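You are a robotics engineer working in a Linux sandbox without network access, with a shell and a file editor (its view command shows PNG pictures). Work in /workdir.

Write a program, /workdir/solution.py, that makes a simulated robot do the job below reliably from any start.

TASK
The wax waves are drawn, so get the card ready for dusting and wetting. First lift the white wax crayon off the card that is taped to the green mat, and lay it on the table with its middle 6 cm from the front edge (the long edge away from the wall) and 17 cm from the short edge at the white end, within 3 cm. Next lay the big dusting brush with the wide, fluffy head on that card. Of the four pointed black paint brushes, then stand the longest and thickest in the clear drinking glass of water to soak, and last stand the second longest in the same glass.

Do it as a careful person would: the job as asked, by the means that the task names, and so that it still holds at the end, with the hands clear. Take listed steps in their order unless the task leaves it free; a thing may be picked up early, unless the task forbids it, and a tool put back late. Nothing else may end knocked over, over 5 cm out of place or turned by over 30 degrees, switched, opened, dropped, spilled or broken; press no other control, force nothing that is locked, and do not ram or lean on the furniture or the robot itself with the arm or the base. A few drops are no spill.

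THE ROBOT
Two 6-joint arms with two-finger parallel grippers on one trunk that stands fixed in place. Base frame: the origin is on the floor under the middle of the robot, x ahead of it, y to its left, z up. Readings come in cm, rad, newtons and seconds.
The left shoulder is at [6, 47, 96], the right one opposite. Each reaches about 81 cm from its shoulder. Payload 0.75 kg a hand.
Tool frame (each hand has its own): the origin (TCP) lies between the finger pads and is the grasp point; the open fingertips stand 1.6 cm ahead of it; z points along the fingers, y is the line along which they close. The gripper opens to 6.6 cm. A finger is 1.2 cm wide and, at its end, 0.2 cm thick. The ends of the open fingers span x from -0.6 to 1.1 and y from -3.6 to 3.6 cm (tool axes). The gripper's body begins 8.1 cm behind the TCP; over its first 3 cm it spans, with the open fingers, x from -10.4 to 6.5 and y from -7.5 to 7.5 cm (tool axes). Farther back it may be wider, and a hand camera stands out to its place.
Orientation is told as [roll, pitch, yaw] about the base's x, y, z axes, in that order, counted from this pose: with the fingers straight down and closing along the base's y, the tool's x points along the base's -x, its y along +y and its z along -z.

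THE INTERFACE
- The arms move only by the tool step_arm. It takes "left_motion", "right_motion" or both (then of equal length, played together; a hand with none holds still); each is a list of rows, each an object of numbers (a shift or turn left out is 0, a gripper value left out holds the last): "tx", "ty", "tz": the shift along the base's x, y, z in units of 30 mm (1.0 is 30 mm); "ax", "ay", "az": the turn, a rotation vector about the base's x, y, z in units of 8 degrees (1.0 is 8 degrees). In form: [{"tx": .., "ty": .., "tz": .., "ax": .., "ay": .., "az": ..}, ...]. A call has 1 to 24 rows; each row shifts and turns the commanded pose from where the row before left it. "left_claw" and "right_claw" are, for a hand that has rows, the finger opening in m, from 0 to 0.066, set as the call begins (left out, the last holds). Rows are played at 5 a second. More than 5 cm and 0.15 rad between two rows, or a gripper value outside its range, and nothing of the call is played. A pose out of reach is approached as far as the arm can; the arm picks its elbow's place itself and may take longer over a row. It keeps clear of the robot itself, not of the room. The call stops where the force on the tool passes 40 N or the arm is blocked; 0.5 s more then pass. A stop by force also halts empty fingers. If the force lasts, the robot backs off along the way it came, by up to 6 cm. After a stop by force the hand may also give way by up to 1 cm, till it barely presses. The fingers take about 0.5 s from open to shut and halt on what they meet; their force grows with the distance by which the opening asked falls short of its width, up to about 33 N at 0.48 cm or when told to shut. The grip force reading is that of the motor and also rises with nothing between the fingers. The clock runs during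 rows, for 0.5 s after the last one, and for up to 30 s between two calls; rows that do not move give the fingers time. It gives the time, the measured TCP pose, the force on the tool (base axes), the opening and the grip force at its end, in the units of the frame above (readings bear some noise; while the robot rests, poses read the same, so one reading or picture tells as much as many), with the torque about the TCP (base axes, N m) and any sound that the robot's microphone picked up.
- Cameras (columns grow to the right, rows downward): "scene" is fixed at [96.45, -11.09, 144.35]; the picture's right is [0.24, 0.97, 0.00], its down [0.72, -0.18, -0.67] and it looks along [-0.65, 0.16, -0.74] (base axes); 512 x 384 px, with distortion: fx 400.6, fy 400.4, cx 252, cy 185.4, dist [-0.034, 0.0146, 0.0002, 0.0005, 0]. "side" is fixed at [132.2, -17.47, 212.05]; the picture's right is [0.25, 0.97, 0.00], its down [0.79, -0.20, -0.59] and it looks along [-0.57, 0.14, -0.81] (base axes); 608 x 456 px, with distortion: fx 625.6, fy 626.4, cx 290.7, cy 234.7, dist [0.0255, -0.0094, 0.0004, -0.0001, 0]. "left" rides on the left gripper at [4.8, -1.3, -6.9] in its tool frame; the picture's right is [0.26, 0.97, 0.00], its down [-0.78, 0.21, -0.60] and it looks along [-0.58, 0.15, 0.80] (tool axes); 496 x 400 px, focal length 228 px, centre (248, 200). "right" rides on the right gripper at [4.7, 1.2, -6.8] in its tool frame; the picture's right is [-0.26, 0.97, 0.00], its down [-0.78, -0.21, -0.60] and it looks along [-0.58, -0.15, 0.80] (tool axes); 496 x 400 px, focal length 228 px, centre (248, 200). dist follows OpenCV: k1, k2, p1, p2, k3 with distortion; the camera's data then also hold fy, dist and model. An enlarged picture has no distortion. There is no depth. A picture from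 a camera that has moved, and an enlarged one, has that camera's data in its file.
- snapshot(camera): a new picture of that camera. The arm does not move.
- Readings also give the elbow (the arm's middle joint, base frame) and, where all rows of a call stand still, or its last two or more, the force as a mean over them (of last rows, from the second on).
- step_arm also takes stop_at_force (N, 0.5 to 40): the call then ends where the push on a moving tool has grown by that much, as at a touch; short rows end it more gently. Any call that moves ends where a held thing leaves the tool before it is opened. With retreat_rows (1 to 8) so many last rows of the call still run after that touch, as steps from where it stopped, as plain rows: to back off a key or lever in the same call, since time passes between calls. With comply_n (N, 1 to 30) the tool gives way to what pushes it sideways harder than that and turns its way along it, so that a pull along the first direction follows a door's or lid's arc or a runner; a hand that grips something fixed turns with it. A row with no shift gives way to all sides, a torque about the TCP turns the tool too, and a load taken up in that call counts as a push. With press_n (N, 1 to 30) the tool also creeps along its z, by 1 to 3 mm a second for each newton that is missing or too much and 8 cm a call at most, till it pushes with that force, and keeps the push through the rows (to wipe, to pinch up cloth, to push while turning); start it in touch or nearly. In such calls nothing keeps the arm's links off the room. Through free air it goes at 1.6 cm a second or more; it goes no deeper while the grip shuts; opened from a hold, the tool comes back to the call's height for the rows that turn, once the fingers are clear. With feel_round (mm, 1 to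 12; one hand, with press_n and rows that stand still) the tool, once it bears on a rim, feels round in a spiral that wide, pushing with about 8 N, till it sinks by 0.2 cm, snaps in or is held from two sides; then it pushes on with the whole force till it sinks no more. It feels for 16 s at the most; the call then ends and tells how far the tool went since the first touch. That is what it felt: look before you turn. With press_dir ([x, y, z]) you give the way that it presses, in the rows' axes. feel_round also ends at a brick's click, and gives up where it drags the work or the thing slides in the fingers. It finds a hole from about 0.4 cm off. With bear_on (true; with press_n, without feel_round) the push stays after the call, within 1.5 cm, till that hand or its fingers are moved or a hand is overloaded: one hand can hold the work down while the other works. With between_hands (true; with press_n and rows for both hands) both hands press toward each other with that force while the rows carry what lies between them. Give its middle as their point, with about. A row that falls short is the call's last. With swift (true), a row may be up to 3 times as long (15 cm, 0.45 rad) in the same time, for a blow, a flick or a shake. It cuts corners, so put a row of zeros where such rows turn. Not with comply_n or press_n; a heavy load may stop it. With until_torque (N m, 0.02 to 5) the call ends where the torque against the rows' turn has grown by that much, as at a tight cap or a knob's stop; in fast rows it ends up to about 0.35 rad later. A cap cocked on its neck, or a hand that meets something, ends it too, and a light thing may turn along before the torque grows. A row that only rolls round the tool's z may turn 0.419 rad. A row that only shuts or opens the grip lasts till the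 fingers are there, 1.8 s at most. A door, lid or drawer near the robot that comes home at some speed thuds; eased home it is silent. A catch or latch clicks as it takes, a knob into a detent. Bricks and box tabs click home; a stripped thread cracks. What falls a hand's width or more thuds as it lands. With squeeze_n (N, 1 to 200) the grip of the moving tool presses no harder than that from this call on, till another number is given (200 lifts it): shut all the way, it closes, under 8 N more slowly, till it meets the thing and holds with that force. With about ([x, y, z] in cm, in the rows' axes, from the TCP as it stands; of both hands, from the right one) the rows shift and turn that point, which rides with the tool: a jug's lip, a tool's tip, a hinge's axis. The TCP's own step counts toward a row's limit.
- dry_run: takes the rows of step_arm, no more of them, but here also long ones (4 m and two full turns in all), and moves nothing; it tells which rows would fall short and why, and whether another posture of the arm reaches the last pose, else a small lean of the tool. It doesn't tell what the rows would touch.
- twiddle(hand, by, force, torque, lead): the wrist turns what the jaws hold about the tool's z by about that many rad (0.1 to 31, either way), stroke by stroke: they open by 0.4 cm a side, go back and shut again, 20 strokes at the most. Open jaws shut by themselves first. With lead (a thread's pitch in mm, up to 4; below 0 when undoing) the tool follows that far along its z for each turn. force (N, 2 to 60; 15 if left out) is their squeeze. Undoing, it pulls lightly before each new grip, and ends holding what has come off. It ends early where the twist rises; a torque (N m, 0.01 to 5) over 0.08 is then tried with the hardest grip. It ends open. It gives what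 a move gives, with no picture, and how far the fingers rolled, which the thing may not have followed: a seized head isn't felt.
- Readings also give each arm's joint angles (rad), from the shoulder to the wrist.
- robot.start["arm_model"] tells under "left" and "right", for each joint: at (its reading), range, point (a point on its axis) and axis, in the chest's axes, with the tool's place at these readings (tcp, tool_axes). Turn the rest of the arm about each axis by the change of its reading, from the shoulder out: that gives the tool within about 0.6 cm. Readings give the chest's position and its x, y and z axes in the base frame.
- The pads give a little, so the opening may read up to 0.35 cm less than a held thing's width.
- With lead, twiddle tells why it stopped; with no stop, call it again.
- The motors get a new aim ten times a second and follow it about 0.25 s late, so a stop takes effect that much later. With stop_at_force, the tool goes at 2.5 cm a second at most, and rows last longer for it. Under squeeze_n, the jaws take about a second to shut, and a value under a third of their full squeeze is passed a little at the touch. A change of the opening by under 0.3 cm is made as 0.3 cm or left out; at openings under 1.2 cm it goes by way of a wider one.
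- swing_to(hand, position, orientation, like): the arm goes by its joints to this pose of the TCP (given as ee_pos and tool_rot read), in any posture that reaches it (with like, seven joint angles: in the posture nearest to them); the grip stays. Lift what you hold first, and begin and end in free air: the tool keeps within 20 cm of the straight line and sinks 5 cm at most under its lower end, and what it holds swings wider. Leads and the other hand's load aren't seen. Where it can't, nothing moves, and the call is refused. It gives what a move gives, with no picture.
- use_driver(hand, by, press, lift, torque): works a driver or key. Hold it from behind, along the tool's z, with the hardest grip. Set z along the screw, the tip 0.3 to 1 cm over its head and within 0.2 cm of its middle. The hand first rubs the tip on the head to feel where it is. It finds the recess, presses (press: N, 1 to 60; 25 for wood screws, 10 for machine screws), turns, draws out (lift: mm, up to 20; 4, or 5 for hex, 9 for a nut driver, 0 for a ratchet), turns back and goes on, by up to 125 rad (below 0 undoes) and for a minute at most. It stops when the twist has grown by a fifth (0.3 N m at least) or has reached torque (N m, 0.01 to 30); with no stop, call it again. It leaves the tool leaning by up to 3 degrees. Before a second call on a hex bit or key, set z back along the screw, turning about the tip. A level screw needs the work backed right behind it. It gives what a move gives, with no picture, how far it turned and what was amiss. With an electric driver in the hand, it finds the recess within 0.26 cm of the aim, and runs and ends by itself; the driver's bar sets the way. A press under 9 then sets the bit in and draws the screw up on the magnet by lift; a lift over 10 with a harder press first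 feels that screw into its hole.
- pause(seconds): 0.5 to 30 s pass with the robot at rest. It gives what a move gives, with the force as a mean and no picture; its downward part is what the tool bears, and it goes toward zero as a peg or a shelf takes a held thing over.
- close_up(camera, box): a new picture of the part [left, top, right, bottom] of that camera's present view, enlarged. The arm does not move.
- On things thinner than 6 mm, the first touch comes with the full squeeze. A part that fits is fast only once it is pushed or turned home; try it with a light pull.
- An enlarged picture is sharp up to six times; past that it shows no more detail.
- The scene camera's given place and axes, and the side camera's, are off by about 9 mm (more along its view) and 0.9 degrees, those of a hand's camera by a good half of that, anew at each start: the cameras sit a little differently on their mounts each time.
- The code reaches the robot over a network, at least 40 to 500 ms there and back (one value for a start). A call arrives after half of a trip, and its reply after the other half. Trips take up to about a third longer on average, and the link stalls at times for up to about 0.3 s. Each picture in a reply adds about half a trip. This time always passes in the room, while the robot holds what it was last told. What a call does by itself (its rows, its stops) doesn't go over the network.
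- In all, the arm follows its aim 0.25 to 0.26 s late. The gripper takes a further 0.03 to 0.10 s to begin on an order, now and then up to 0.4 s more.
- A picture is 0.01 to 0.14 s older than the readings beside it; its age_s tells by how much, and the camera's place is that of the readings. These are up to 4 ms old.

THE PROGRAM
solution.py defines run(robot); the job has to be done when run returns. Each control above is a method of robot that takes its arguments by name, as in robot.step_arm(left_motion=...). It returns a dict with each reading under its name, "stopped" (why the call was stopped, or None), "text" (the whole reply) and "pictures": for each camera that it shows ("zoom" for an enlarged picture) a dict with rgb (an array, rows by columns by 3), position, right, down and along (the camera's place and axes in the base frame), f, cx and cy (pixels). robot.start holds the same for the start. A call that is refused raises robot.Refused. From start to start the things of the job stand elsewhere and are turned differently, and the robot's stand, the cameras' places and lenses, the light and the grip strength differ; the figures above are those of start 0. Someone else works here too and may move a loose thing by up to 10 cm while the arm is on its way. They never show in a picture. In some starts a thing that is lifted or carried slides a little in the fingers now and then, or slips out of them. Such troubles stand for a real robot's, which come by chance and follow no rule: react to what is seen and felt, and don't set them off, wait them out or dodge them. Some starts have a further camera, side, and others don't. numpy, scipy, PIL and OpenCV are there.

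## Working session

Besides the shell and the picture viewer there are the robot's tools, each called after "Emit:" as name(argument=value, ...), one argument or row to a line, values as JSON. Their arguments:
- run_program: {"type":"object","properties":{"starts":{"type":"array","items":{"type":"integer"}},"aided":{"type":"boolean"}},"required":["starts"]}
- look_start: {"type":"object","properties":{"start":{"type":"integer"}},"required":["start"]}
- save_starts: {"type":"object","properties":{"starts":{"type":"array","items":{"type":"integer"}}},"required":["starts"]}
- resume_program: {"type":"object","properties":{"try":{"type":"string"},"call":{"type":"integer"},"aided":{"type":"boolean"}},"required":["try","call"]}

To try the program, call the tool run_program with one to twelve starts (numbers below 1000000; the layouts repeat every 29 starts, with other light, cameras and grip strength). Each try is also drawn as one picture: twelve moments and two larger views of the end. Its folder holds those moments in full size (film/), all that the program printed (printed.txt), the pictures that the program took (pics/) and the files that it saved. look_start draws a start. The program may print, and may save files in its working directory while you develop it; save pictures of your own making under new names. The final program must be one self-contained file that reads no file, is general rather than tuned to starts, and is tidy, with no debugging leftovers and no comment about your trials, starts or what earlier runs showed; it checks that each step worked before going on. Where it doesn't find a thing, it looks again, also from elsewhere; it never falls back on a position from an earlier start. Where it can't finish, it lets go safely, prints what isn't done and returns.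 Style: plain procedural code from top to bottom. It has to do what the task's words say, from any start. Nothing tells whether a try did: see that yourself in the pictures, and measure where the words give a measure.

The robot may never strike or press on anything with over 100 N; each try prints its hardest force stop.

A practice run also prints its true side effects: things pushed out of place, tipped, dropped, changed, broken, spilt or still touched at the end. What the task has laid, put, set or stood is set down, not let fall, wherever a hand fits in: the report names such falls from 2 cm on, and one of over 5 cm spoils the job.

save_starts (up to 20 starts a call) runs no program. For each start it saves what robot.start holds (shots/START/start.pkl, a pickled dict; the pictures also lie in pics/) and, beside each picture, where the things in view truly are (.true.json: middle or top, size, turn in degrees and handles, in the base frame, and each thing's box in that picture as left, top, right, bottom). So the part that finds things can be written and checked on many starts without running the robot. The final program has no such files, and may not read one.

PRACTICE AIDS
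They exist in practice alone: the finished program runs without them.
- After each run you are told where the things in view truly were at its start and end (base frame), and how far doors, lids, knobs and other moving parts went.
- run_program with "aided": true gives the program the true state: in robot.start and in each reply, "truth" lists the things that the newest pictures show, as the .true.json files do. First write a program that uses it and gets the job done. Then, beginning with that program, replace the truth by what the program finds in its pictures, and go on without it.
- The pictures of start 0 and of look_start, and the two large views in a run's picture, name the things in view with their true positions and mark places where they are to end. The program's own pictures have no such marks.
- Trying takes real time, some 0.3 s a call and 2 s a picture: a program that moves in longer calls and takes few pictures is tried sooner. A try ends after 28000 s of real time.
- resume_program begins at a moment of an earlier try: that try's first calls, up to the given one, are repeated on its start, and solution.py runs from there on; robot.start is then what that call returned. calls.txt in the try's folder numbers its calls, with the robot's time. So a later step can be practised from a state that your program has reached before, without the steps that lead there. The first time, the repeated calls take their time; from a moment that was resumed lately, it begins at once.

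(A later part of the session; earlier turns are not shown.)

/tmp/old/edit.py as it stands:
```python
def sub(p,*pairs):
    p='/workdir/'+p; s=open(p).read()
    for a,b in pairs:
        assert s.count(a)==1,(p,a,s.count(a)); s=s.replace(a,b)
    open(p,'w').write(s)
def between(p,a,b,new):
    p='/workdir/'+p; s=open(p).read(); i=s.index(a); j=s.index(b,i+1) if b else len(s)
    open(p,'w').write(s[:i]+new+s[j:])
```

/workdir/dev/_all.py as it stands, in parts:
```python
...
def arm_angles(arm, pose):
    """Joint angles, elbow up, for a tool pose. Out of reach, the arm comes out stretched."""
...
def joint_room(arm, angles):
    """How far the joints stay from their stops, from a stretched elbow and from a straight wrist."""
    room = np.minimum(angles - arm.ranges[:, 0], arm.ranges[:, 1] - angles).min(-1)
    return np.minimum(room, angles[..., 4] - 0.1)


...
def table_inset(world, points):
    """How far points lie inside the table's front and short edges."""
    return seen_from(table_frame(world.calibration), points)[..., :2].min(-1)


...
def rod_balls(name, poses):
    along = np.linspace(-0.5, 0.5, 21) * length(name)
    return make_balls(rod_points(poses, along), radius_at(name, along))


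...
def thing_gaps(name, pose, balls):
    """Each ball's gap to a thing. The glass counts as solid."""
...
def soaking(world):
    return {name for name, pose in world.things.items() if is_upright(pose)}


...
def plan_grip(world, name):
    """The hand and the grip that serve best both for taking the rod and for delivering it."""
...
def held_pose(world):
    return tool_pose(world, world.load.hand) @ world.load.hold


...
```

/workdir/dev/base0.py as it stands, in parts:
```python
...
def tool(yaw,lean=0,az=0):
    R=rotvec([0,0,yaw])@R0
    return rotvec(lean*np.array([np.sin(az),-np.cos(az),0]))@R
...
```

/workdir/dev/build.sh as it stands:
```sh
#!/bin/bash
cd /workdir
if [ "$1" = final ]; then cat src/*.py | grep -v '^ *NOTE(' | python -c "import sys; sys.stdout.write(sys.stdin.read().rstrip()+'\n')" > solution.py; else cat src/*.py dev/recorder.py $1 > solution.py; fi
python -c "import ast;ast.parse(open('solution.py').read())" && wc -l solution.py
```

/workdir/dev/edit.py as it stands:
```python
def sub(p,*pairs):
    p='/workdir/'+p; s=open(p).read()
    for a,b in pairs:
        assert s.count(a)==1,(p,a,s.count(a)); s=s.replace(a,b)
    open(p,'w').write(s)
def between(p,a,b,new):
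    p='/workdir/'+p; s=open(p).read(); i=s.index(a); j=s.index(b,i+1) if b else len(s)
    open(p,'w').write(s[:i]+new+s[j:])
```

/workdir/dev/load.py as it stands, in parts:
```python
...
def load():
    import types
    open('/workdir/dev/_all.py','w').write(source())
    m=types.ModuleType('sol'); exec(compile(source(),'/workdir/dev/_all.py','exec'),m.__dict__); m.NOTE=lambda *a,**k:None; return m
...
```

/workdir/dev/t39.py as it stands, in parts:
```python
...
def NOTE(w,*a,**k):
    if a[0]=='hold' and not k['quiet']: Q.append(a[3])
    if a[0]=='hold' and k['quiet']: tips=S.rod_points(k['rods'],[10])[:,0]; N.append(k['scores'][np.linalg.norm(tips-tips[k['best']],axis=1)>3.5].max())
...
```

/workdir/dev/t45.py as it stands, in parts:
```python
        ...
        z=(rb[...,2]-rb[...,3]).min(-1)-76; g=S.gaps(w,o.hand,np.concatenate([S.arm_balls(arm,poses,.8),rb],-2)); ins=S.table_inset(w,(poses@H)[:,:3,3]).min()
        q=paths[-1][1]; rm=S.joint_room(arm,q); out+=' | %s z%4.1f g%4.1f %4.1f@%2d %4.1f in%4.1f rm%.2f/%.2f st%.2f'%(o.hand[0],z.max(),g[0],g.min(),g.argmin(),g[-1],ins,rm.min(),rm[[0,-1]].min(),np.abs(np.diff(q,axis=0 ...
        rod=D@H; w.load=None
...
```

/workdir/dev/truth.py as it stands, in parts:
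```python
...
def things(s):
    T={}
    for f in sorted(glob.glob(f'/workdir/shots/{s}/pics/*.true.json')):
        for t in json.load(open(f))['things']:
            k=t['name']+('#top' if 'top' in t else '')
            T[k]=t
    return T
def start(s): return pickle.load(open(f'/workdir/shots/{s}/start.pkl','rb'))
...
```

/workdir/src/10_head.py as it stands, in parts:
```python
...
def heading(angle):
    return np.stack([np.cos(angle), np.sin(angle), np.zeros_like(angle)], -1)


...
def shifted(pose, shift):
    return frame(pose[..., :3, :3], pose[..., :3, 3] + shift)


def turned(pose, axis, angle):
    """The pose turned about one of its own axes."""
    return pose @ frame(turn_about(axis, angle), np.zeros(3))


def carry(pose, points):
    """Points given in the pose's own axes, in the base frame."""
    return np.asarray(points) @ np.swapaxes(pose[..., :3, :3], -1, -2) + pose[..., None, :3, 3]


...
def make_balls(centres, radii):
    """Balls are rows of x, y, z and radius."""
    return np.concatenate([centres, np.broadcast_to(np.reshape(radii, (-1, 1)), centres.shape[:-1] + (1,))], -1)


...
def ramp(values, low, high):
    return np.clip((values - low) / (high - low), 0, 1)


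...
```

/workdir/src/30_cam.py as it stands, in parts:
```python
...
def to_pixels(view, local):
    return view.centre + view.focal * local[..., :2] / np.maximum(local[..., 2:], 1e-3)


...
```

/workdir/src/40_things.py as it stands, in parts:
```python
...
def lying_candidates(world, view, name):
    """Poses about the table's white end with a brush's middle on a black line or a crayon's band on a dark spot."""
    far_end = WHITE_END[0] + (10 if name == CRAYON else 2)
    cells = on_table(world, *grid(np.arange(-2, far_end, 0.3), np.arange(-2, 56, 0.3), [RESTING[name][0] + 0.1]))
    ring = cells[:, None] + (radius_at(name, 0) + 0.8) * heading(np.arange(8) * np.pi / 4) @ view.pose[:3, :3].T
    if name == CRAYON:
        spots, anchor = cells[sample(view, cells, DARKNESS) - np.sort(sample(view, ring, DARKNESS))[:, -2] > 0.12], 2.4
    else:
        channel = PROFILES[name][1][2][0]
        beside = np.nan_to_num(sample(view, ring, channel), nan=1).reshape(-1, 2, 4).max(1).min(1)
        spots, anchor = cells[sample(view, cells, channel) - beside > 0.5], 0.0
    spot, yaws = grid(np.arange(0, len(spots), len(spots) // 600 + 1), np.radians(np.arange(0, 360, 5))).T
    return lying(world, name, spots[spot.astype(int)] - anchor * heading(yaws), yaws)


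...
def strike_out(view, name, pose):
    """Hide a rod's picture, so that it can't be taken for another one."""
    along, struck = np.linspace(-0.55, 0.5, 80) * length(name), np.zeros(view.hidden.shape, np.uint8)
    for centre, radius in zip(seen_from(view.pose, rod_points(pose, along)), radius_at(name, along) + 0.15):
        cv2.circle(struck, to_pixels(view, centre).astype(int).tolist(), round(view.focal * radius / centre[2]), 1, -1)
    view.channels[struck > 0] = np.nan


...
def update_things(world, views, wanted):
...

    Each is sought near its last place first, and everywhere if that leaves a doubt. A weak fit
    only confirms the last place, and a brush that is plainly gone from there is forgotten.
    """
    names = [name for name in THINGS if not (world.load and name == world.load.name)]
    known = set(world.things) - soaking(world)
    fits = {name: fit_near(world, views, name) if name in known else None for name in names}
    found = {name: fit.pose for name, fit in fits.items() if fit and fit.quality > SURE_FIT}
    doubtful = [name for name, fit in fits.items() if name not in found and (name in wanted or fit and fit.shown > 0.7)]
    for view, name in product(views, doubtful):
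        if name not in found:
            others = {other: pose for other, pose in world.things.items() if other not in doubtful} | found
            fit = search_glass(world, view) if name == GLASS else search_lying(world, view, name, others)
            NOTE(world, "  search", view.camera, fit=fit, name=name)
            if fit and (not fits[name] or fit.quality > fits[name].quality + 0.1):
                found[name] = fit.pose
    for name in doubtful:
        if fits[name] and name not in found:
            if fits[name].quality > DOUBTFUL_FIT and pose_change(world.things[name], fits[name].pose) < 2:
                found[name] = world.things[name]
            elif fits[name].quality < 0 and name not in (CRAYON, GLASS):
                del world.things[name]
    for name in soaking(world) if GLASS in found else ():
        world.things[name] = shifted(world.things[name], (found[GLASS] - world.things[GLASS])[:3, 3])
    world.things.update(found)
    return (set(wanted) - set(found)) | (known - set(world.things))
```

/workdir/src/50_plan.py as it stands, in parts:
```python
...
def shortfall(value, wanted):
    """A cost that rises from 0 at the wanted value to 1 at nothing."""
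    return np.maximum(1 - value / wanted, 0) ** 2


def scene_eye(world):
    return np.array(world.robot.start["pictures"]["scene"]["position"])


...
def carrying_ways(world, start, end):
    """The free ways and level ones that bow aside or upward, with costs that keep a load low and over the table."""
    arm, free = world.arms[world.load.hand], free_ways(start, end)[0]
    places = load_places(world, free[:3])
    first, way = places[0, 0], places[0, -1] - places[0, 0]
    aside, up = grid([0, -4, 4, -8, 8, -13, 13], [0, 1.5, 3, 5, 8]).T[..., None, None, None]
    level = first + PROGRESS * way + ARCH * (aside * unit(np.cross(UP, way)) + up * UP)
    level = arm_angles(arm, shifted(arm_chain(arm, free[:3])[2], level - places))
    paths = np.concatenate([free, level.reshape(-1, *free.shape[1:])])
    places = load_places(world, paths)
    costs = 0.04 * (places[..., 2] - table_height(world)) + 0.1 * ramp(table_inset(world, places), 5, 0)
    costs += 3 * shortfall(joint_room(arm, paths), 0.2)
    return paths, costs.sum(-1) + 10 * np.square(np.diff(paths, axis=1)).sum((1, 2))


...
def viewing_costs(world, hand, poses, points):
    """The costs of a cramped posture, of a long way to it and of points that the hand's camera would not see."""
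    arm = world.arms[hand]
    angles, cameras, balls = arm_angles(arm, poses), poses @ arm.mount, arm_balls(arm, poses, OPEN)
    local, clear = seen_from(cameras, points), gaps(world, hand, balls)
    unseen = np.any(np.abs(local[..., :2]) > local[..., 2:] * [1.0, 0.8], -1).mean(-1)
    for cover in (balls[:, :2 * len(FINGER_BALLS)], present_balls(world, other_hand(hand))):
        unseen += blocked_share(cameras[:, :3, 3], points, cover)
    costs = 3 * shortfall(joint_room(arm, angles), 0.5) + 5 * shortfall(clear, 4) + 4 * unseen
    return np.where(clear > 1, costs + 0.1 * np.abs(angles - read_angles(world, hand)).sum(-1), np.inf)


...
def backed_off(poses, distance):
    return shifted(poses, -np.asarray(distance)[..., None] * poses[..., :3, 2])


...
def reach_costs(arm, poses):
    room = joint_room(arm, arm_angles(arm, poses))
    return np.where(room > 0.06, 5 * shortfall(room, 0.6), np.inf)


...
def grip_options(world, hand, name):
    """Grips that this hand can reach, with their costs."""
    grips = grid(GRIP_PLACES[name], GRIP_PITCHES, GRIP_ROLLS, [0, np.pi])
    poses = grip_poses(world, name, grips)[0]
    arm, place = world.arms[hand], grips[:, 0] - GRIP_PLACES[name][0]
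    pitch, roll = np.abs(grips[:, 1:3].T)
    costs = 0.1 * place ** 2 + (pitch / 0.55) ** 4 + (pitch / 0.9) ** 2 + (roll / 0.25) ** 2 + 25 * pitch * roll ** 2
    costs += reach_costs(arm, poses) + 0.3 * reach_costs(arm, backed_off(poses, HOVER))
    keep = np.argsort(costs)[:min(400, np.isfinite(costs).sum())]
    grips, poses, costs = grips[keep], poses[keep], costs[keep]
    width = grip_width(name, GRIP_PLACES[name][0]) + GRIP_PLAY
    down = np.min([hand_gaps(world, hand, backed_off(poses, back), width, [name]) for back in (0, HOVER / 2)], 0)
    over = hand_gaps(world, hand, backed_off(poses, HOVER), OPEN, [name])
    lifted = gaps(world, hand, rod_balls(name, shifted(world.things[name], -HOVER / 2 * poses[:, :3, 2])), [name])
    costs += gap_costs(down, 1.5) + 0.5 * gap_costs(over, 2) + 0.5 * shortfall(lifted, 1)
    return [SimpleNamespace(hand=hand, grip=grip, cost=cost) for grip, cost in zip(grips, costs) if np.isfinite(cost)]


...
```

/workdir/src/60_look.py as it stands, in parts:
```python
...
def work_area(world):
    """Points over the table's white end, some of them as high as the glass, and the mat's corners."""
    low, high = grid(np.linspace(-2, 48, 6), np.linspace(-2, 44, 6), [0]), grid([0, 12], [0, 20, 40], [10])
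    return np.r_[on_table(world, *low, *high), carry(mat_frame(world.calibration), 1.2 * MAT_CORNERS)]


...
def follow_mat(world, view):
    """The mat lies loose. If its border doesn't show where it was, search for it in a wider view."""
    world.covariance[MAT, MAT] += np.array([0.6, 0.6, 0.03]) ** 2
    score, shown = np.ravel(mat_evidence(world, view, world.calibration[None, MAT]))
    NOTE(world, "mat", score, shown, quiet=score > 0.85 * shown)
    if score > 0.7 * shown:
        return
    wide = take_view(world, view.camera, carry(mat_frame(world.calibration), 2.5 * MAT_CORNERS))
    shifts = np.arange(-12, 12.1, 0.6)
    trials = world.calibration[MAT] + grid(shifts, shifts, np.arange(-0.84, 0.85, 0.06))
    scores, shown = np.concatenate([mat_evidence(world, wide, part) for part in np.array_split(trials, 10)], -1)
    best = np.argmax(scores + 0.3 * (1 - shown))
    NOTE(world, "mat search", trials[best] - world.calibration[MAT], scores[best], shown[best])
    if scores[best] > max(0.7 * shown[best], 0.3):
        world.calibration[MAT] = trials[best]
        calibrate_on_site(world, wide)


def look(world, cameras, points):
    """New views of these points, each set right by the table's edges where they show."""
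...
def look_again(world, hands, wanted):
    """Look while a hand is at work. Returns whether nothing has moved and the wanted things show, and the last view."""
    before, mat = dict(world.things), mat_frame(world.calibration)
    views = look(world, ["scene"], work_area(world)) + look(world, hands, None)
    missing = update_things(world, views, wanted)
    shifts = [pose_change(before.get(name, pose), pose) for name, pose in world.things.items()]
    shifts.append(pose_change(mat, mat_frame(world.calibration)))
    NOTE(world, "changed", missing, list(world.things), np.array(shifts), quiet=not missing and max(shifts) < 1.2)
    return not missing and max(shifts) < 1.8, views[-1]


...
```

```bash
cd /workdir && export OPENBLAS_NUM_THREADS=1 && python - <<'E'
import sys; sys.path.insert(0,'dev')
from edit import *
sub('src/60_look.py',("if score > 0.7 * shown:","if score >= 0.7 * shown:"),
('''    views = look(world, ["scene"], work_area(world)) + look(world, hands, None)
''','''    views = look(world, ["scene"], work_area(world)) + look(world, hands, None)
    for view in views if world.load else ():
        strike_out(view, world.load.name, held_pose(world))
'''),
("return not missing and max(shifts) < 1.8, views[-1]","return not missing and set(before) == set(world.things) and max(shifts) < 1.8, views[-1]"))
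sub('src/40_things.py',
('''        cv2.circle(struck, to_pixels(view, centre).astype(int).tolist(), round(view.focal * radius / centre[2]), 1, -1)
''','''        if centre[2] > 2:
            pixel = to_pixels(view, centre).astype(int).tolist()
            cv2.circle(struck, pixel, round(view.focal * radius / centre[2]), 1, -1)
'''),
('''    doubtful = [name for name, fit in fits.items() if name not in found and (name in wanted or fit and fit.shown > 0.7)]
''','''    sought = set(wanted) | set(names) - set(world.things)
    doubtful = [name for name, fit in fits.items() if name not in found and (name in sought or fit and fit.shown > 0.7)]
'''),
("elif fits[name].quality < 0 and name not in (CRAYON, GLASS):","elif fits[name].quality < -0.7 and name not in (CRAYON, GLASS):"),
('''    far_end = WHITE_END[0] + (10 if name == CRAYON else 2)
''','''    far_end = WHITE_END[0] + (10 if name in (CRAYON, DUSTER) else 2)
'''))
sub('src/50_plan.py',('''def scene_eye(world):''','''def strain(arm, angles):
    """The cost of a stretched elbow, with which the joints' friction reads as a large force on the tool."""
    return 4 * shortfall(angles[..., 2] - arm.crank, 0.9)


def scene_eye(world):'''),
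("    costs += 3 * shortfall(joint_room(arm, paths), 0.2)\n","    costs += 3 * shortfall(joint_room(arm, paths), 0.2) + strain(arm, paths)\n"),
("costs = 3 * shortfall(joint_room(arm, angles), 0.5) + 5","costs = 3 * shortfall(joint_room(arm, angles), 0.5) + strain(arm, angles) + 5"),
('''    room = joint_room(arm, arm_angles(arm, poses))
    return np.where(room > 0.06, 5 * shortfall(room, 0.6), np.inf)
''','''    angles = arm_angles(arm, poses)
    room = joint_room(arm, angles)
    return np.where(room > 0.06, 5 * shortfall(room, 0.6) + strain(arm, angles), np.inf)
'''))
sub('dev/t45.py',("out+=' | %s z%4.1f g%4.1f %4.1f@%2d %4.1f in%4.1f rm%.2f/%.2f st%.2f'%(o.hand[0],z.max(),g[0],g.min(),g.argmin(),g[-1],ins,rm.min(),rm[[0,-1]].min(),np.abs(np.diff(q,axis=0)).max())",
"b=q[:,2]-arm.crank; out+=' | %s r%3.0f z%4.1f g%4.1f@%2d in%4.1f b%.2f %.2f %.2f'%(o.hand[0],np.degrees(o.grip[2]),z.max(),g.min(),g.argmin(),ins,b[0],b.min(),b[-1])"))
E
grep -v NOTE src/*.py -h | awk 'length>120'; (python dev/t45.py $(seq 0 14) > dev/o1.txt 2>&1 &) ; python dev/t45.py $(seq 15 28) > dev/o2.txt 2>&1; sleep 20; cat dev/o1.txt dev/o2.txt
```

```text
 0 | r r-26 z 6.0 g 4.2@25 in 6.5 b0.79 0.79 0.93 | r r  0 z 5.9 g 4.3@22 in 8.9 b1.22 0.85 0.85 | l r  0 z13.3 g 2.7@28 in 0.6 b1.15 1.15 1.49 | r r  0 z12.4 g 2.9@37 in 6.6 b1.34 0.90 1.20
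 1 | r r-26 z 6.0 g 1.6@40 in 3.9 b0.79 0.79 0.92 | r r  0 z 5.9 g 4.3@22 in 8.7 b1.23 0.85 0.85 | l r  0 z12.4 g 2.9@33 in13.5 b0.81 0.81 1.46 | r r  8 z13.0 g 2.9@40 in 6.0 b1.20 1.07 1.07
 2 | r r  0 z 6.6 g 3.9@24 in 4.7 b1.71 1.16 1.16 | r r  0 z 6.3 g 3.7@22 in10.6 b1.38 1.24 1.24 | l r  8 z12.4 g 2.9@38 in 3.0 b0.97 0.97 0.98 | l r  0 z12.4 g 2.5@33 in 0.4 b1.25 1.25 1.50
 3 | r r-26 z 6.0 g 4.2@25 in 6.5 b0.79 0.79 0.93 | r r  0 z 5.9 g 4.3@22 in 8.9 b1.22 0.85 0.85 | l r  0 z13.3 g 3.0@40 in 3.7 b1.15 1.15 1.49 | l r -8 z15.6 g 2.4@ 0 in 3.1 b1.05 0.96 1.48
 4 | r r  0 z 6.6 g 4.1@20 in 6.3 b1.71 1.11 1.11 | r r  0 z 6.4 g 5.1@40 in11.7 b1.38 1.38 1.65 | l r  8 z13.2 g 2.9@40 in 0.1 b1.19 1.19 1.79 | l r  8 z18.9 g 2.8@31 in 6.5 b1.07 1.07 2.20
 5 | r r  0 z 6.6 g 3.8@23 in 6.5 b1.71 1.07 1.07 | r r  0 z 6.5 g 4.2@ 0 in10.3 b1.26 1.26 1.65 | l r  8 z13.0 g 1.8@ 0 in 5.6 b0.61 0.50 1.47 | l r  0 z12.4 g 2.4@32 in 5.3 b1.09 1.09 1.73
 6 | r r  0 z 6.6 g 3.9@22 in 6.5 b1.71 1.07 1.07 | r r  0 z 6.3 g 3.7@22 in10.6 b1.38 1.24 1.24 | l r  8 z13.4 g 2.7@27 in 2.3 b0.87 0.87 1.29 | l r  0 z15.6 g 3.0@40 in 2.7 b1.09 1.01 1.58
 7 | r r  0 z 6.6 g 3.5@20 in 6.7 b1.68 1.11 1.11 | r r  0 z 6.3 g 3.7@22 in10.6 b1.38 1.24 1.24 | l r  0 z13.5 g 2.7@ 0 in 4.6 b0.63 0.63 1.38 | l r  0 z13.8 g 2.9@40 in 7.3 b1.53 1.53 1.63
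 8 | r r  0 z 6.6 g 3.9@19 in 5.2 b1.71 1.15 1.15 | r r  0 z 6.3 g 3.7@22 in10.6 b1.38 1.24 1.24 | l r  0 z13.0 g 2.9@40 in 3.2 b0.91 0.90 1.36 | l r 15 z12.3 g 2.9@38 in 7.7 b1.78 1.26 2.08
 9 | r r  0 z 6.7 g 3.5@26 in 6.0 b1.54 1.16 1.16 | r r  0 z 6.3 g 3.6@22 in11.5 b1.41 1.24 1.24 | l r  8 z12.4 g 2.9@38 in-0.1 b1.09 1.05 1.74 | l r -8 z12.6 g 2.8@ 9 in 0.8 b1.41 1.41 2.23
10 | r r-26 z 6.0 g 3.4@24 in 6.0 b0.80 0.80 1.02 | r r  0 z 5.9 g 4.3@22 in 8.9 b1.22 0.85 0.85 | l r  0 z13.3 g 2.9@30 in 4.7 b1.15 1.15 1.38 | l r -8 z15.6 g 3.0@40 in 3.7 b1.08 0.88 1.43
11 | r r  0 z 6.7 g 3.4@27 in 6.0 b1.50 1.17 1.17 | r r  0 z 6.4 g 3.0@ 0 in 9.2 b1.30 1.21 1.65 | l r-15 z14.0 g 0.4@ 0 in 4.8 b0.94 0.62 1.65 | l r -8 z13.6 g 3.0@40 in 4.5 b1.24 1.24 1.44
12 | r r-26 z 6.0 g 4.1@23 in 6.0 b0.80 0.80 0.91 | r r  0 z 5.9 g 4.3@22 in 8.9 b1.22 0.85 0.85 | l r  0 z13.2 g 3.0@40 in 2.2 b1.40 1.40 1.41 | r r  0 z13.0 g 3.0@40 in 1.4 b1.37 1.17 1.18
13 | r r  0 z 6.6 g 4.0@21 in 6.5 b1.71 1.01 1.08 | r r  0 z 6.3 g 3.4@21 in12.7 b1.42 1.24 1.24 | l r  8 z12.4 g 2.9@38 in 3.7 b0.90 0.90 1.66 | l r  0 z13.5 g 3.0@40 in 4.0 b1.09 1.09 1.70
14 | r r  0 z 6.6 g 3.1@40 in 6.5 b1.67 1.02 1.02 | r r  0 z 6.4 g 4.8@22 in12.1 b1.35 1.35 1.50 | l r  0 z13.0 g 3.0@40 in 3.5 b0.83 0.83 1.55 | r r  8 z13.0 g 3.0@40 in 7.3 b1.22 1.14 1.14
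15 | r r-26 z 6.0 g 4.1@23 in 6.3 b0.79 0.79 0.90 | r r  0 z 5.9 g 4.3@22 in 8.9 b1.22 0.85 0.85 | l r  0 z13.0 g 2.9@40 in 0.8 b1.15 1.15 1.57 | l r  8 z12.4 g 2.9@39 in 1.0 b0.84 0.84 1.55
16 | r r-26 z 6.0 g 2.4@40 in 3.3 b0.79 0.79 1.00 | r r  0 z 5.5 g 3.7@20 in 9.9 b1.31 0.95 0.95 | l r  0 z13.3 g 3.0@40 in 3.3 b1.15 1.15 1.42 | r r  8 z13.7 g 2.9@40 in 7.7 b1.14 1.14 1.25
17 | r r  0 z 6.7 g 3.6@22 in 6.0 b1.50 1.12 1.12 | r r  0 z 6.5 g 2.1@ 0 in 8.3 b1.44 1.07 1.50 | l r -8 z14.0 g 2.9@40 in 2.7 b0.85 0.85 1.43 | l r  8 z13.0 g 3.0@40 in10.0 b1.28 0.88 1.75
18 | r r-26 z 6.0 g 4.2@22 in 6.0 b0.79 0.79 0.91 | r r  0 z 5.9 g 4.3@22 in 8.9 b1.22 0.85 0.85 | l r -8 z12.3 g 2.9@38 in 6.7 b0.79 0.79 1.48 | r r  0 z13.0 g 2.9@26 in11.0 b1.23 0.82 1.13
19 | r r-26 z 6.0 g 4.0@21 in 6.3 b0.79 0.79 0.90 | r r  0 z 5.9 g 4.0@21 in 7.4 b1.29 0.85 0.85 | l r  0 z12.3 g 2.9@38 in 5.2 b1.06 1.06 1.19 | r r  0 z13.0 g 3.0@40 in 4.9 b1.24 1.06 1.06
20 | r r  0 z 6.6 g 3.8@24 in 6.3 b1.67 1.06 1.06 | r r  0 z 6.4 g 2.5@ 0 in 8.7 b1.29 1.21 1.65 | l r  0 z13.2 g 2.7@31 in-1.2 b1.02 1.02 1.46 | l r  0 z13.3 g 2.9@40 in 0.2 b1.09 1.09 1.16
21 | r r-26 z 6.0 g 3.5@25 in 6.0 b0.79 0.79 1.00 | r r  0 z 5.9 g 5.1@40 in 9.3 b1.22 0.85 0.85 | l r  0 z13.3 g 3.0@40 in 3.5 b1.15 1.15 1.64 | l r -8 z13.8 g 3.0@40 in 4.7 b1.04 1.04 2.13
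22 | r r  0 z 6.7 g 3.8@23 in 6.0 b1.50 1.07 1.07 | r r  0 z 6.3 g 3.7@22 in10.6 b1.38 1.24 1.24 | l r  8 z12.3 g 2.9@38 in 1.5 b1.18 0.91 1.74 | l r  0 z12.3 g 2.9@36 in 0.3 b1.00 1.00 1.77
23 | r r-26 z 6.0 g 2.7@26 in 4.5 b0.78 0.78 0.88 | r r  0 z 5.4 g 3.4@20 in 9.0 b1.24 0.68 0.68 | l r  0 z13.3 g 3.0@40 in-1.2 b1.32 1.32 1.38 | r r  8 z13.0 g 2.9@40 in 4.2 b1.27 1.08 1.17
24 | r r  0 z 6.6 g 3.4@22 in 5.4 b1.67 1.24 1.24 | r r  0 z 6.5 g 1.2@ 0 in 7.4 b1.31 1.11 1.65 | l r  8 z12.4 g 2.9@38 in-1.0 b1.19 1.19 1.58 | l r  0 z12.3 g 1.2@ 0 in 7.3 b1.38 1.03 2.01
25 | r r  0 z 6.7 g 3.3@19 in 6.7 b1.46 0.96 0.96 | r r  0 z 6.3 g 3.7@22 in10.6 b1.38 1.24 1.24 | l r  8 z12.3 g 2.9@38 in-1.4 b1.19 1.07 1.65 | l r  8 z13.0 g 1.5@ 0 in 6.3 b1.20 1.00 2.11
26 | r r  0 z 6.6 g 3.9@22 in 6.5 b1.71 1.07 1.07 | r r  0 z 6.3 g 3.7@22 in10.6 b1.38 1.24 1.24 | l r  0 z13.3 g 2.9@40 in 1.4 b1.01 1.01 1.62 | l r  0 z13.4 g 3.0@40 in 4.9 b1.13 1.13 1.71
27 | r r  0 z 6.6 g 3.5@14 in 6.0 b1.68 1.05 1.05 | r r  0 z 6.4 g 0.7@ 0 in 6.8 b1.41 0.88 1.62 | r r -8 z13.7 g 2.8@31 in 0.8 b0.94 0.94 1.01 | l r -8 z12.8 g 3.0@40 in 5.2 b1.21 1.21 2.10
28 | r r-30 z 5.8 g 3.1@17 in 3.4 b0.95 0.86 0.86 | r r  0 z 5.4 g 3.9@20 in11.5 b1.11 0.68 0.68 | l r -8 z13.2 g 2.9@40 in 1.0 b1.39 1.32 1.32 | r r  0 z12.3 g 2.9@37 in 3.4 b1.07 1.07 1.11
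```

```bash
cd /workdir && export OPENBLAS_NUM_THREADS=1 && python - <<'E'
import sys; sys.path.insert(0,'dev')
from edit import *
sub('src/50_plan.py',("    costs += reach_costs(arm, poses) + 0.3 * reach_costs(arm, backed_off(poses, HOVER))\n","    costs += 2 * ramp(roll, 0.46, 0.53) + reach_costs(arm, poses) + 0.3 * reach_costs(arm, backed_off(poses, HOVER))\n"))
E
dev/build.sh
```

```text
1805 solution.py
```

Emit:
run_program(
  starts=[69,53,57,63],
  aided=true,
)

```text
start 69: the program ran to its end; ended at 337 s after 191 calls; force stops 0; side effects: none; picture: runs/025_start69/film.png
truly, at the start (base frame, cm): white wax crayon middle [37.9, -17.8, 76.7], turned 79.0 degrees; front of the craft table top [35.5, -55.0, 76.0], turned -90.0 degrees; soft dusting brush middle [31.5, -5.8, 77.0], turned -5.0 degrees; watercolour card middle [38.8, -18.9, 76.2], turned -90.0 degrees; thick paint brush middle [49.0, 5.4, 76.6], turned 91.0 degrees; brush glass top [42.0, 15.2, 77.2], turned -94.0 degrees; medium paint brush middle [35.4, 2.4, 76.4], turned -7.0 degrees; bottom-edge tape strip middle [31.8, -18.9, 76.2], turned -90.0 degrees; left-edge tape strip middle [39.0, -13.5, 76.3], turned 180.0 degrees; small craft mat middle [39.0, -19.0, 76.1], turned -90.0 degrees; right-edge tape strip middle [38.9, -24.4, 76.3], turned -180.0 degrees; top-edge tape strip middle [45.7, -18.9, 76.2], turned -90.0 degrees; brush glass middle [42.0, 15.2, 80.6], turned -94.0 degrees; practice card middle [61.0, -16.0, 76.0], turned -86.0 degrees; flat greeting card middle [59.0, -2.0, 76.0], turned -93.0 degrees
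truly, at the end (base frame, cm): white wax crayon middle [27.1, 1.7, 76.4], turned 169.0 degrees; soft dusting brush middle [38.7, -19.0, 77.2], turned 0.0 degrees; watercolour card middle [39.7, -19.0, 76.2], turned -90.0 degrees; thick paint brush middle [45.0, 17.2, 86.1], turned -146.0 degrees; brush glass top [42.0, 15.2, 77.2], turned -94.0 degrees; medium paint brush middle [42.0, 12.0, 85.3], turned 111.0 degrees; brush glass middle [42.0, 15.2, 80.6], turned -94.0 degrees; bottom-edge tape strip middle [32.7, -18.9, 76.2], turned -90.0 degrees; right-edge tape strip middle [39.8, -24.4, 76.3], turned -179.0 degrees; small craft mat middle [39.9, -19.1, 76.1], turned -90.0 degrees
Done: lay the white crayon near the table's front edge.
Done: lay the dusting brush on the card.
Done: stand the longest paint brush in the glass.
Done: stand the second longest paint brush in the glass.
cpu 34.0 pictures 81 MB 503

start 53: the program ran to its end; ended at 321 s after 186 calls; force stops 0; side effects: none; picture: runs/025_start53/film.png
truly, at the start (base frame, cm): white wax crayon middle [37.9, -17.8, 76.7], turned 79.0 degrees; front of the craft table top [35.5, -55.0, 76.0], turned -90.0 degrees; soft dusting brush middle [29.7, -5.0, 77.0], turned -5.0 degrees; watercolour card middle [38.8, -18.9, 76.2], turned -90.0 degrees; thick paint brush middle [48.0, 2.9, 76.6], turned -90.0 degrees; brush glass top [29.8, 15.8, 77.2], turned 16.0 degrees; medium paint brush middle [29.4, 4.3, 76.4], turned -2.0 degrees; brush glass middle [29.8, 15.8, 80.6], turned 16.0 degrees; bottom-edge tape strip middle [31.8, -18.9, 76.2], turned -90.0 degrees; left-edge tape strip middle [39.0, -13.5, 76.3], turned 180.0 degrees; small craft mat middle [39.0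, -19.0, 76.1], turned -90.0 degrees; right-edge tape strip middle [38.9, -24.4, 76.3], turned -180.0 degrees; top-edge tape strip middle [45.7, -18.9, 76.2], turned -90.0 degrees; flat greeting card middle [59.0, -2.0, 76.0], turned -93.0 degrees; practice card middle [61.0, -16.0, 76.0], turned -86.0 degrees; fine paint brush middle [62.2, -32.7, 76.3], turned 4.0 degrees
truly, at the end (base frame, cm): white wax crayon middle [27.8, 1.4, 76.4], turned -1.0 degrees; soft dusting brush middle [38.3, -19.3, 77.2], turned 0.0 degrees; watercolour card middle [39.5, -19.3, 76.2], turned -90.0 degrees; thick paint brush middle [31.8, 18.8, 86.2], turned -123.0 degrees; brush glass top [29.8, 15.8, 77.2], turned 16.0 degrees; medium paint brush middle [30.2, 12.7, 85.3], turned 119.0 degrees; brush glass middle [29.8, 15.8, 80.6], turned 16.0 degrees; bottom-edge tape strip middle [32.5, -19.3, 76.2], turned -90.0 degrees; right-edge tape strip middle [39.7, -24.8, 76.3], turned -179.0 degrees; small craft mat middle [39.7, -19.4, 76.1], turned -90.0 degrees
Done: lay the white crayon near the table's front edge.
Done: lay the dusting brush on the card.
Done: stand the longest paint brush in the glass.
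Done: stand the second longest paint brush in the glass.
cpu 33.6 pictures 77 MB 487

start 57: the program ran to its end; ended at 289 s after 185 calls; force stops 0; side effects: none; picture: runs/025_start57/film.png
truly, at the start (base frame, cm): white wax crayon middle [60.6, -7.0, 76.7], turned 124.0 degrees; front of the craft table top [85.2, -35.0, 76.0], turned -45.0 degrees; soft dusting brush middle [53.2, -0.2, 77.0], turned -127.0 degrees; watercolour card middle [62.0, -7.2, 76.2], turned -45.0 degrees; thick paint brush middle [49.8, 20.2, 76.6], turned -45.0 degrees; brush glass top [39.5, 14.4, 77.2], turned 101.0 degrees; medium paint brush middle [47.3, 2.6, 76.4], turned 49.0 degrees; brush glass middle [39.5, 14.4, 80.6], turned 101.0 degrees; left-edge tape strip middle [58.3, -3.2, 76.3], turned -135.0 degrees; flat greeting card middle [64.3, 19.1, 76.0], turned -48.0 degrees
truly, at the end (base frame, cm): white wax crayon middle [38.0, 1.9, 76.4], turned 89.0 degrees; front of the craft table top [85.2, -35.0, 76.0], turned -45.0 degrees; soft dusting brush middle [62.2, -6.7, 77.3], turned -126.0 degrees; watercolour card middle [61.0, -7.4, 76.2], turned -45.0 degrees; thick paint brush middle [42.6, 16.2, 86.2], turned -150.0 degrees; brush glass top [39.5, 14.4, 77.2], turned 101.0 degrees; medium paint brush middle [36.4, 15.0, 85.3], turned -29.0 degrees; brush glass middle [39.5, 14.4, 80.6], turned 101.0 degrees; wiping cloth middle [41.8, 67.0, 88.3], its own corners [[27.5, 67.3, 88.3], [41.0, 52.9, 88.3], [55.5, 66.5, 88.4], [42.0, 80.9, 88.3]], 100% lying open
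Done: lay the white crayon near the table's front edge.
Done: lay the dusting brush on the card.
Done: stand the longest paint brush in the glass.
Done: stand the second longest paint brush in the glass.
cpu 38.7 pictures 79 MB 515

start 63: the program ran to its end; ended at 342 s after 187 calls; force stops 0; side effects: none; picture: runs/025_start63/film.png
truly, at the start (base frame, cm): white wax crayon middle [37.9, -17.8, 76.7], turned 79.0 degrees; front of the craft table top [35.5, -55.0, 76.0], turned -90.0 degrees; soft dusting brush middle [32.6, -5.7, 77.0], turned -9.0 degrees; watercolour card middle [38.8, -18.9, 76.2], turned -90.0 degrees; thick paint brush middle [48.0, 2.9, 76.6], turned -90.0 degrees; brush glass top [40.7, 11.3, 77.2], turned -88.0 degrees; medium paint brush middle [36.1, 1.0, 76.4], turned 0.0 degrees; bottom-edge tape strip middle [31.8, -18.9, 76.2], turned -90.0 degrees; left-edge tape strip middle [39.0, -13.5, 76.3], turned 180.0 degrees; small craft mat middle [39.0, -19.0, 76.1], turned -90.0 degrees; right-edge tape strip middle [38.9, -24.4, 76.3], turned -180.0 degrees; brush glass middle [40.7, 11.3, 80.6], turned -88.0 degrees; top-edge tape strip middle [45.7, -18.9, 76.2], turned -90.0 degrees; practice card middle [61.0, -16.0, 76.0], turned -86.0 degrees; flat greeting card middle [59.0, -2.0, 76.0], turned -93.0 degrees; fine paint brush middle [62.2, -32.7, 76.3], turned 4.0 degrees
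truly, at the end (base frame, cm): white wax crayon middle [29.2, 4.6, 76.4], turned 0.0 degrees; front of the craft table top [35.5, -55.0, 76.0], turned -90.0 degrees; soft dusting brush middle [37.5, -19.1, 77.2], turned -1.0 degrees; watercolour card middle [39.0, -19.0, 76.2], turned -90.0 degrees; thick paint brush middle [43.9, 13.0, 86.2], turned -150.0 degrees; brush glass top [40.7, 11.3, 77.2], turned -88.0 degrees; medium paint brush middle [39.5, 8.4, 85.3], turned 48.0 degrees; bottom-edge tape strip middle [32.1, -19.0, 76.2], turned -90.0 degrees; right-edge tape strip middle [39.1, -24.5, 76.3], turned -179.0 degrees; brush glass middle [40.7, 11.3, 80.6], turned -88.0 degrees; small craft mat middle [39.2, -19.1, 76.1], turned -90.0 degrees
Done: lay the white crayon near the table's front edge.
Done: lay the dusting brush on the card.
Done: stand the longest paint brush in the glass.
Done: stand the second longest paint brush in the glass.
cpu 31.5 pictures 77 MB 487
```

```bash
cd /workdir && cat > dev/inject.py <<'E'


# ================================================================ wrong beliefs, to exercise the recovery
_deliver, _approach, SEEN = deliver, approach, set()


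def chance(world):
    return np.random.default_rng(int(abs(world.robot.start["left_ee_pos"][0]) * 1000) + len(SEEN))


def free_shift(world, name, random):
    for _ in range(300):
        pose = turned(shifted(world.things[name], random.uniform(5, 9) * heading(random.uniform(0, 6.28))), 2, random.uniform(-0.5, 0.5))
        balls = make_balls(carry(pose, [2 * UP]), 4.3) if name == GLASS else rod_balls(name, pose)
        others = [thing_gaps(n, p, balls).min() for n, p in world.things.items() if n != name and n not in soaking(world)]
        if min(others) > 1 and table_inset(world, balls[:, :3]).min() > (5 if name == GLASS else 0):
            return pose
    return world.things[name]


def deliver(world):
    name = world.load.name
    if ("d", name) not in SEEN:
        SEEN.add(("d", name))
        random = chance(world)
        if name == DUSTER:
            world.calibration[MAT] += np.r_[-random.uniform(0, 5), random.uniform(-6, 2), random.uniform(-0.4, 0.4)]
        elif name != CRAYON:
            shift = (free_shift(world, GLASS, random) - world.things[GLASS])[:3, 3]
            for n in {GLASS} | soaking(world):
                world.things[n] = shifted(world.things[n], shift)
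            NOTE(world, "INJECT glass", shift)
    return _deliver(world)


def approach(world, name):
    if ("a", name) not in SEEN and name != THICK:
        SEEN.add(("a", name))
        before = world.things[name]
        world.things[name] = free_shift(world, name, chance(world))
        NOTE(world, "INJECT", name, (world.things[name] - before)[:3, 3])
        try:
            plan_grip(world, name)
        except Trouble:
            world.things[name] = before
    return _approach(world, name)
E
dev/build.sh dev/inject.py
```

```text
1851 solution.py
```

Emit:
run_program(
  starts=[60,61,62,70],
  aided=true,
)

```text
start 60: the program ran to its end; ended at 425 s after 231 calls; force stops 0; side effects: none; picture: runs/026_start60/film.png
truly, at the start (base frame, cm): white wax crayon middle [37.9, -17.8, 76.7], turned 79.0 degrees; front of the craft table top [35.5, -55.0, 76.0], turned -90.0 degrees; soft dusting brush middle [34.0, -6.0, 77.0], turned 0.0 degrees; watercolour card middle [38.8, -18.9, 76.2], turned -90.0 degrees; thick paint brush middle [48.1, 6.3, 76.6], turned 4.0 degrees; brush glass top [42.5, 15.7, 77.2], turned -175.0 degrees; medium paint brush middle [31.2, 7.0, 76.4], turned 72.0 degrees; brush glass middle [42.5, 15.7, 80.6], turned -175.0 degrees; bottom-edge tape strip middle [31.8, -18.9, 76.2], turned -90.0 degrees; left-edge tape strip middle [39.0, -13.5, 76.3], turned 180.0 degrees; small craft mat middle [39.0, -19.0, 76.1], turned -90.0 degrees; right-edge tape strip middle [38.9, -24.4, 76.3], turned -180.0 degrees; top-edge tape strip middle [45.7, -18.9, 76.2], turned -90.0 degrees; flat greeting card middle [59.0, -2.0, 76.0], turned -93.0 degrees; practice card middle [61.0, -16.0, 76.0],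 turned -86.0 degrees
truly, at the end (base frame, cm): white wax crayon middle [27.0, 4.2, 76.4], turned 70.0 degrees; front of the craft table top [35.5, -55.0, 76.0], turned -90.0 degrees; soft dusting brush middle [38.3, -19.0, 77.2], turned 0.0 degrees; watercolour card middle [39.1, -18.9, 76.2], turned -90.0 degrees; thick paint brush middle [45.7, 17.4, 86.1], turned -150.0 degrees; brush glass top [42.5, 15.7, 77.2], turned -175.0 degrees; medium paint brush middle [41.7, 12.7, 85.2], turned 94.0 degrees; brush glass middle [42.5, 15.7, 80.6], turned -175.0 degrees; bottom-edge tape strip middle [32.1, -18.8, 76.2], turned -90.0 degrees; right-edge tape strip middle [39.2, -24.3, 76.3], turned -180.0 degrees; small craft mat middle [39.3, -19.0, 76.1], turned -90.0 degrees
Trying again, as something has moved while the hand was on its way.
Trying again, as something has moved while the hand was on its way.
Trying again, as something has moved while the hand was on its way.
Done: lay the white crayon near the table's front edge.
Done: lay the dusting brush on the card.
Done: stand the longest paint brush in the glass.
Done: stand the second longest paint brush in the glass.
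cpu 50.6 pictures 109 MB 515

start 61: the program ran to its end; ended at 405 s after 233 calls; force stops 0; side effects: none; picture: runs/026_start61/film.png
truly, at the start (base frame, cm): white wax crayon middle [60.6, -7.0, 76.7], turned 124.0 degrees; front of the craft table top [85.2, -35.0, 76.0], turned -45.0 degrees; soft dusting brush middle [49.5, -1.4, 77.0], turned 45.0 degrees; watercolour card middle [62.0, -7.2, 76.2], turned -45.0 degrees; thick paint brush middle [53.1, 14.8, 76.6], turned -45.0 degrees; brush glass top [38.3, 14.7, 77.2], turned 54.0 degrees; medium paint brush middle [40.9, 5.7, 76.4], turned 49.0 degrees; brush glass middle [38.3, 14.7, 80.6], turned 54.0 degrees; bottom-edge tape strip middle [57.1, -12.0, 76.2], turned -45.0 degrees; flat greeting card middle [64.3, 19.1, 76.0], turned -48.0 degrees; left-edge tape strip middle [58.3, -3.2, 76.3], turned -135.0 degrees; small craft mat middle [62.2, -7.1, 76.1], turned -45.0 degrees; right-edge tape strip middle [66.0, -10.9, 76.3], turned -134.0 degrees; hello stamp middle [70.0, 38.9, 77.3], turned -57.0 degrees; top-edge tape strip middle [66.9, -2.3, 76.2], turned -45.0 degrees
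truly, at the end (base frame, cm): white wax crayon middle [40.3, 1.2, 76.4], turned 50.0 degrees; front of the craft table top [85.2, -35.0, 76.0], turned -45.0 degrees; soft dusting brush middle [61.0, -8.8, 77.2], turned 45.0 degrees; watercolour card middle [62.0, -7.2, 76.2], turned -45.0 degrees; thick paint brush middle [39.2, 18.2, 86.2], turned -100.0 degrees; brush glass top [38.3, 14.7, 77.2], turned 54.0 degrees; medium paint brush middle [39.7, 12.0, 85.2], turned 129.0 degrees; brush glass middle [38.3, 14.7, 80.6], turned 54.0 degrees
Trying again, as something has moved while the hand was on its way.
Trying again, as something has moved while the hand was on its way.
Trying again, as something has moved while the hand was on its way.
Done: lay the white crayon near the table's front edge.
Done: lay the dusting brush on the card.
Done: stand the longest paint brush in the glass.
Done: stand the second longest paint brush in the glass.
cpu 48.1 pictures 110 MB 532

start 62: the program ran to its end; ended at 370 s after 232 calls; force stops 0; side effects: none; picture: runs/026_start62/film.png
truly, at the start (base frame, cm): white wax crayon middle [37.9, -17.8, 76.7], turned 79.0 degrees; front of the craft table top [35.5, -55.0, 76.0], turned -90.0 degrees; soft dusting brush middle [34.0, -9.1, 77.0], turned -4.0 degrees; watercolour card middle [38.8, -18.9, 76.2], turned -90.0 degrees; thick paint brush middle [48.0, 2.9, 76.6], turned -90.0 degrees; brush glass top [33.6, 15.7, 77.2], turned -80.0 degrees; medium paint brush middle [33.7, 0.5, 76.4], turned -174.0 degrees; brush glass middle [33.6, 15.7, 80.6], turned -80.0 degrees; right-edge tape strip middle [38.9, -24.4, 76.3], turned -180.0 degrees; small craft mat middle [39.0,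 -19.0, 76.1], turned -90.0 degrees; bottom-edge tape strip middle [31.8, -18.9, 76.2], turned -90.0 degrees; left-edge tape strip middle [39.0, -13.5, 76.3], turned 180.0 degrees; top-edge tape strip middle [45.7, -18.9, 76.2], turned -90.0 degrees; flat greeting card middle [59.0, -2.0, 76.0], turned -93.0 degrees; practice card middle [61.0, -16.0, 76.0], turned -86.0 degrees; fine paint brush middle [62.2, -32.7, 76.3], turned 4.0 degrees
truly, at the end (base frame, cm): white wax crayon middle [28.7, 4.0, 76.4], turned 0.0 degrees; front of the craft table top [35.5, -55.0, 76.0], turned -90.0 degrees; soft dusting brush middle [41.6, -18.9, 77.3], turned -180.0 degrees; watercolour card middle [39.4, -18.9, 76.2], turned -90.0 degrees; thick paint brush middle [37.1, 16.9, 86.2], turned -166.0 degrees; brush glass top [33.6, 15.7, 77.2], turned -80.0 degrees; medium paint brush middle [31.5, 13.5, 85.1], turned 38.0 degrees; brush glass middle [33.6, 15.7, 80.6], turned -80.0 degrees; bottom-edge tape strip middle [32.4, -18.8, 76.2], turned -90.0 degrees; right-edge tape strip middle [39.5, -24.3, 76.3], turned -180.0 degrees; small craft mat middle [39.5, -18.9, 76.1], turned -90.0 degrees
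Trying again, as something has moved while the hand was on its way.
Trying again, as something has moved while the hand was on its way.
Trying again, as something has moved while the hand was on its way.
Done: lay the white crayon near the table's front edge.
Done: lay the dusting brush on the card.
Done: stand the longest paint brush in the glass.
Done: stand the second longest paint brush in the glass.
cpu 46.5 pictures 108 MB 463

start 70: the program ran to its end; ended at 395 s after 256 calls; force stops 0; side effects: none; picture: runs/026_start70/film.png
truly, at the start (base frame, cm): white wax crayon middle [60.6, -7.0, 76.7], turned 124.0 degrees; front of the craft table top [85.2, -35.0, 76.0], turned -45.0 degrees; soft dusting brush middle [49.5, -1.4, 77.0], turned 45.0 degrees; watercolour card middle [62.0, -7.2, 76.2], turned -45.0 degrees; thick paint brush middle [49.4, 22.7, 76.6], turned 22.0 degrees; brush glass top [32.0, 12.4, 77.2], turned -20.0 degrees; medium paint brush middle [40.8, 1.1, 76.4], turned 54.0 degrees; brush glass middle [32.0, 12.4, 80.6], turned -20.0 degrees; bottom-edge tape strip middle [57.1, -12.0, 76.2], turned -45.0 degrees; left-edge tape strip middle [58.3, -3.2, 76.3], turned -135.0 degrees; small craft mat middle [62.2, -7.1, 76.1], turned -45.0 degrees; right-edge tape strip middle [66.0, -10.9, 76.3], turned -134.0 degrees; flat greeting card middle [64.3, 19.1, 76.0], turned -48.0 degrees; top-edge tape strip middle [66.9, -2.3, 76.2], turned -45.0 degrees; hello stamp middle [70.0, 38.9, 77.3], turned -57.0 degrees
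truly, at the end (base frame, cm): white wax crayon middle [37.6, 1.9, 76.4], turned -130.0 degrees; front of the craft table top [85.2, -35.0, 76.0], turned -45.0 degrees; soft dusting brush middle [59.7, -9.2, 77.3], turned 45.0 degrees; watercolour card middle [61.2, -7.1, 76.2], turned -45.0 degrees; thick paint brush middle [34.0, 15.5, 86.2], turned -122.0 degrees; brush glass top [32.0, 12.4, 77.2], turned -20.0 degrees; medium paint brush middle [29.8, 10.1, 85.3], turned 27.0 degrees; brush glass middle [32.0, 12.4, 80.6], turned -20.0 degrees; wiping cloth middle [41.8, 67.0, 88.3], its own corners [[27.5, 67.3, 88.3], [41.0, 52.9, 88.3], [55.5, 66.5, 88.4], [42.0, 80.9, 88.3]], 100% lying open
Trying again, as something has moved while the hand was on its way.
Trying again, as something has moved while the hand was on its way.
Trying again, as the longest paint brush can't be brought to its place.
Trying again, as something has moved while the hand was on its way.
Done: lay the white crayon near the table's front edge.
Done: lay the dusting brush on the card.
Done: stand the longest paint brush in the glass.
Done: stand the second longest paint brush in the glass.
cpu 52.0 pictures 114 MB 500
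```

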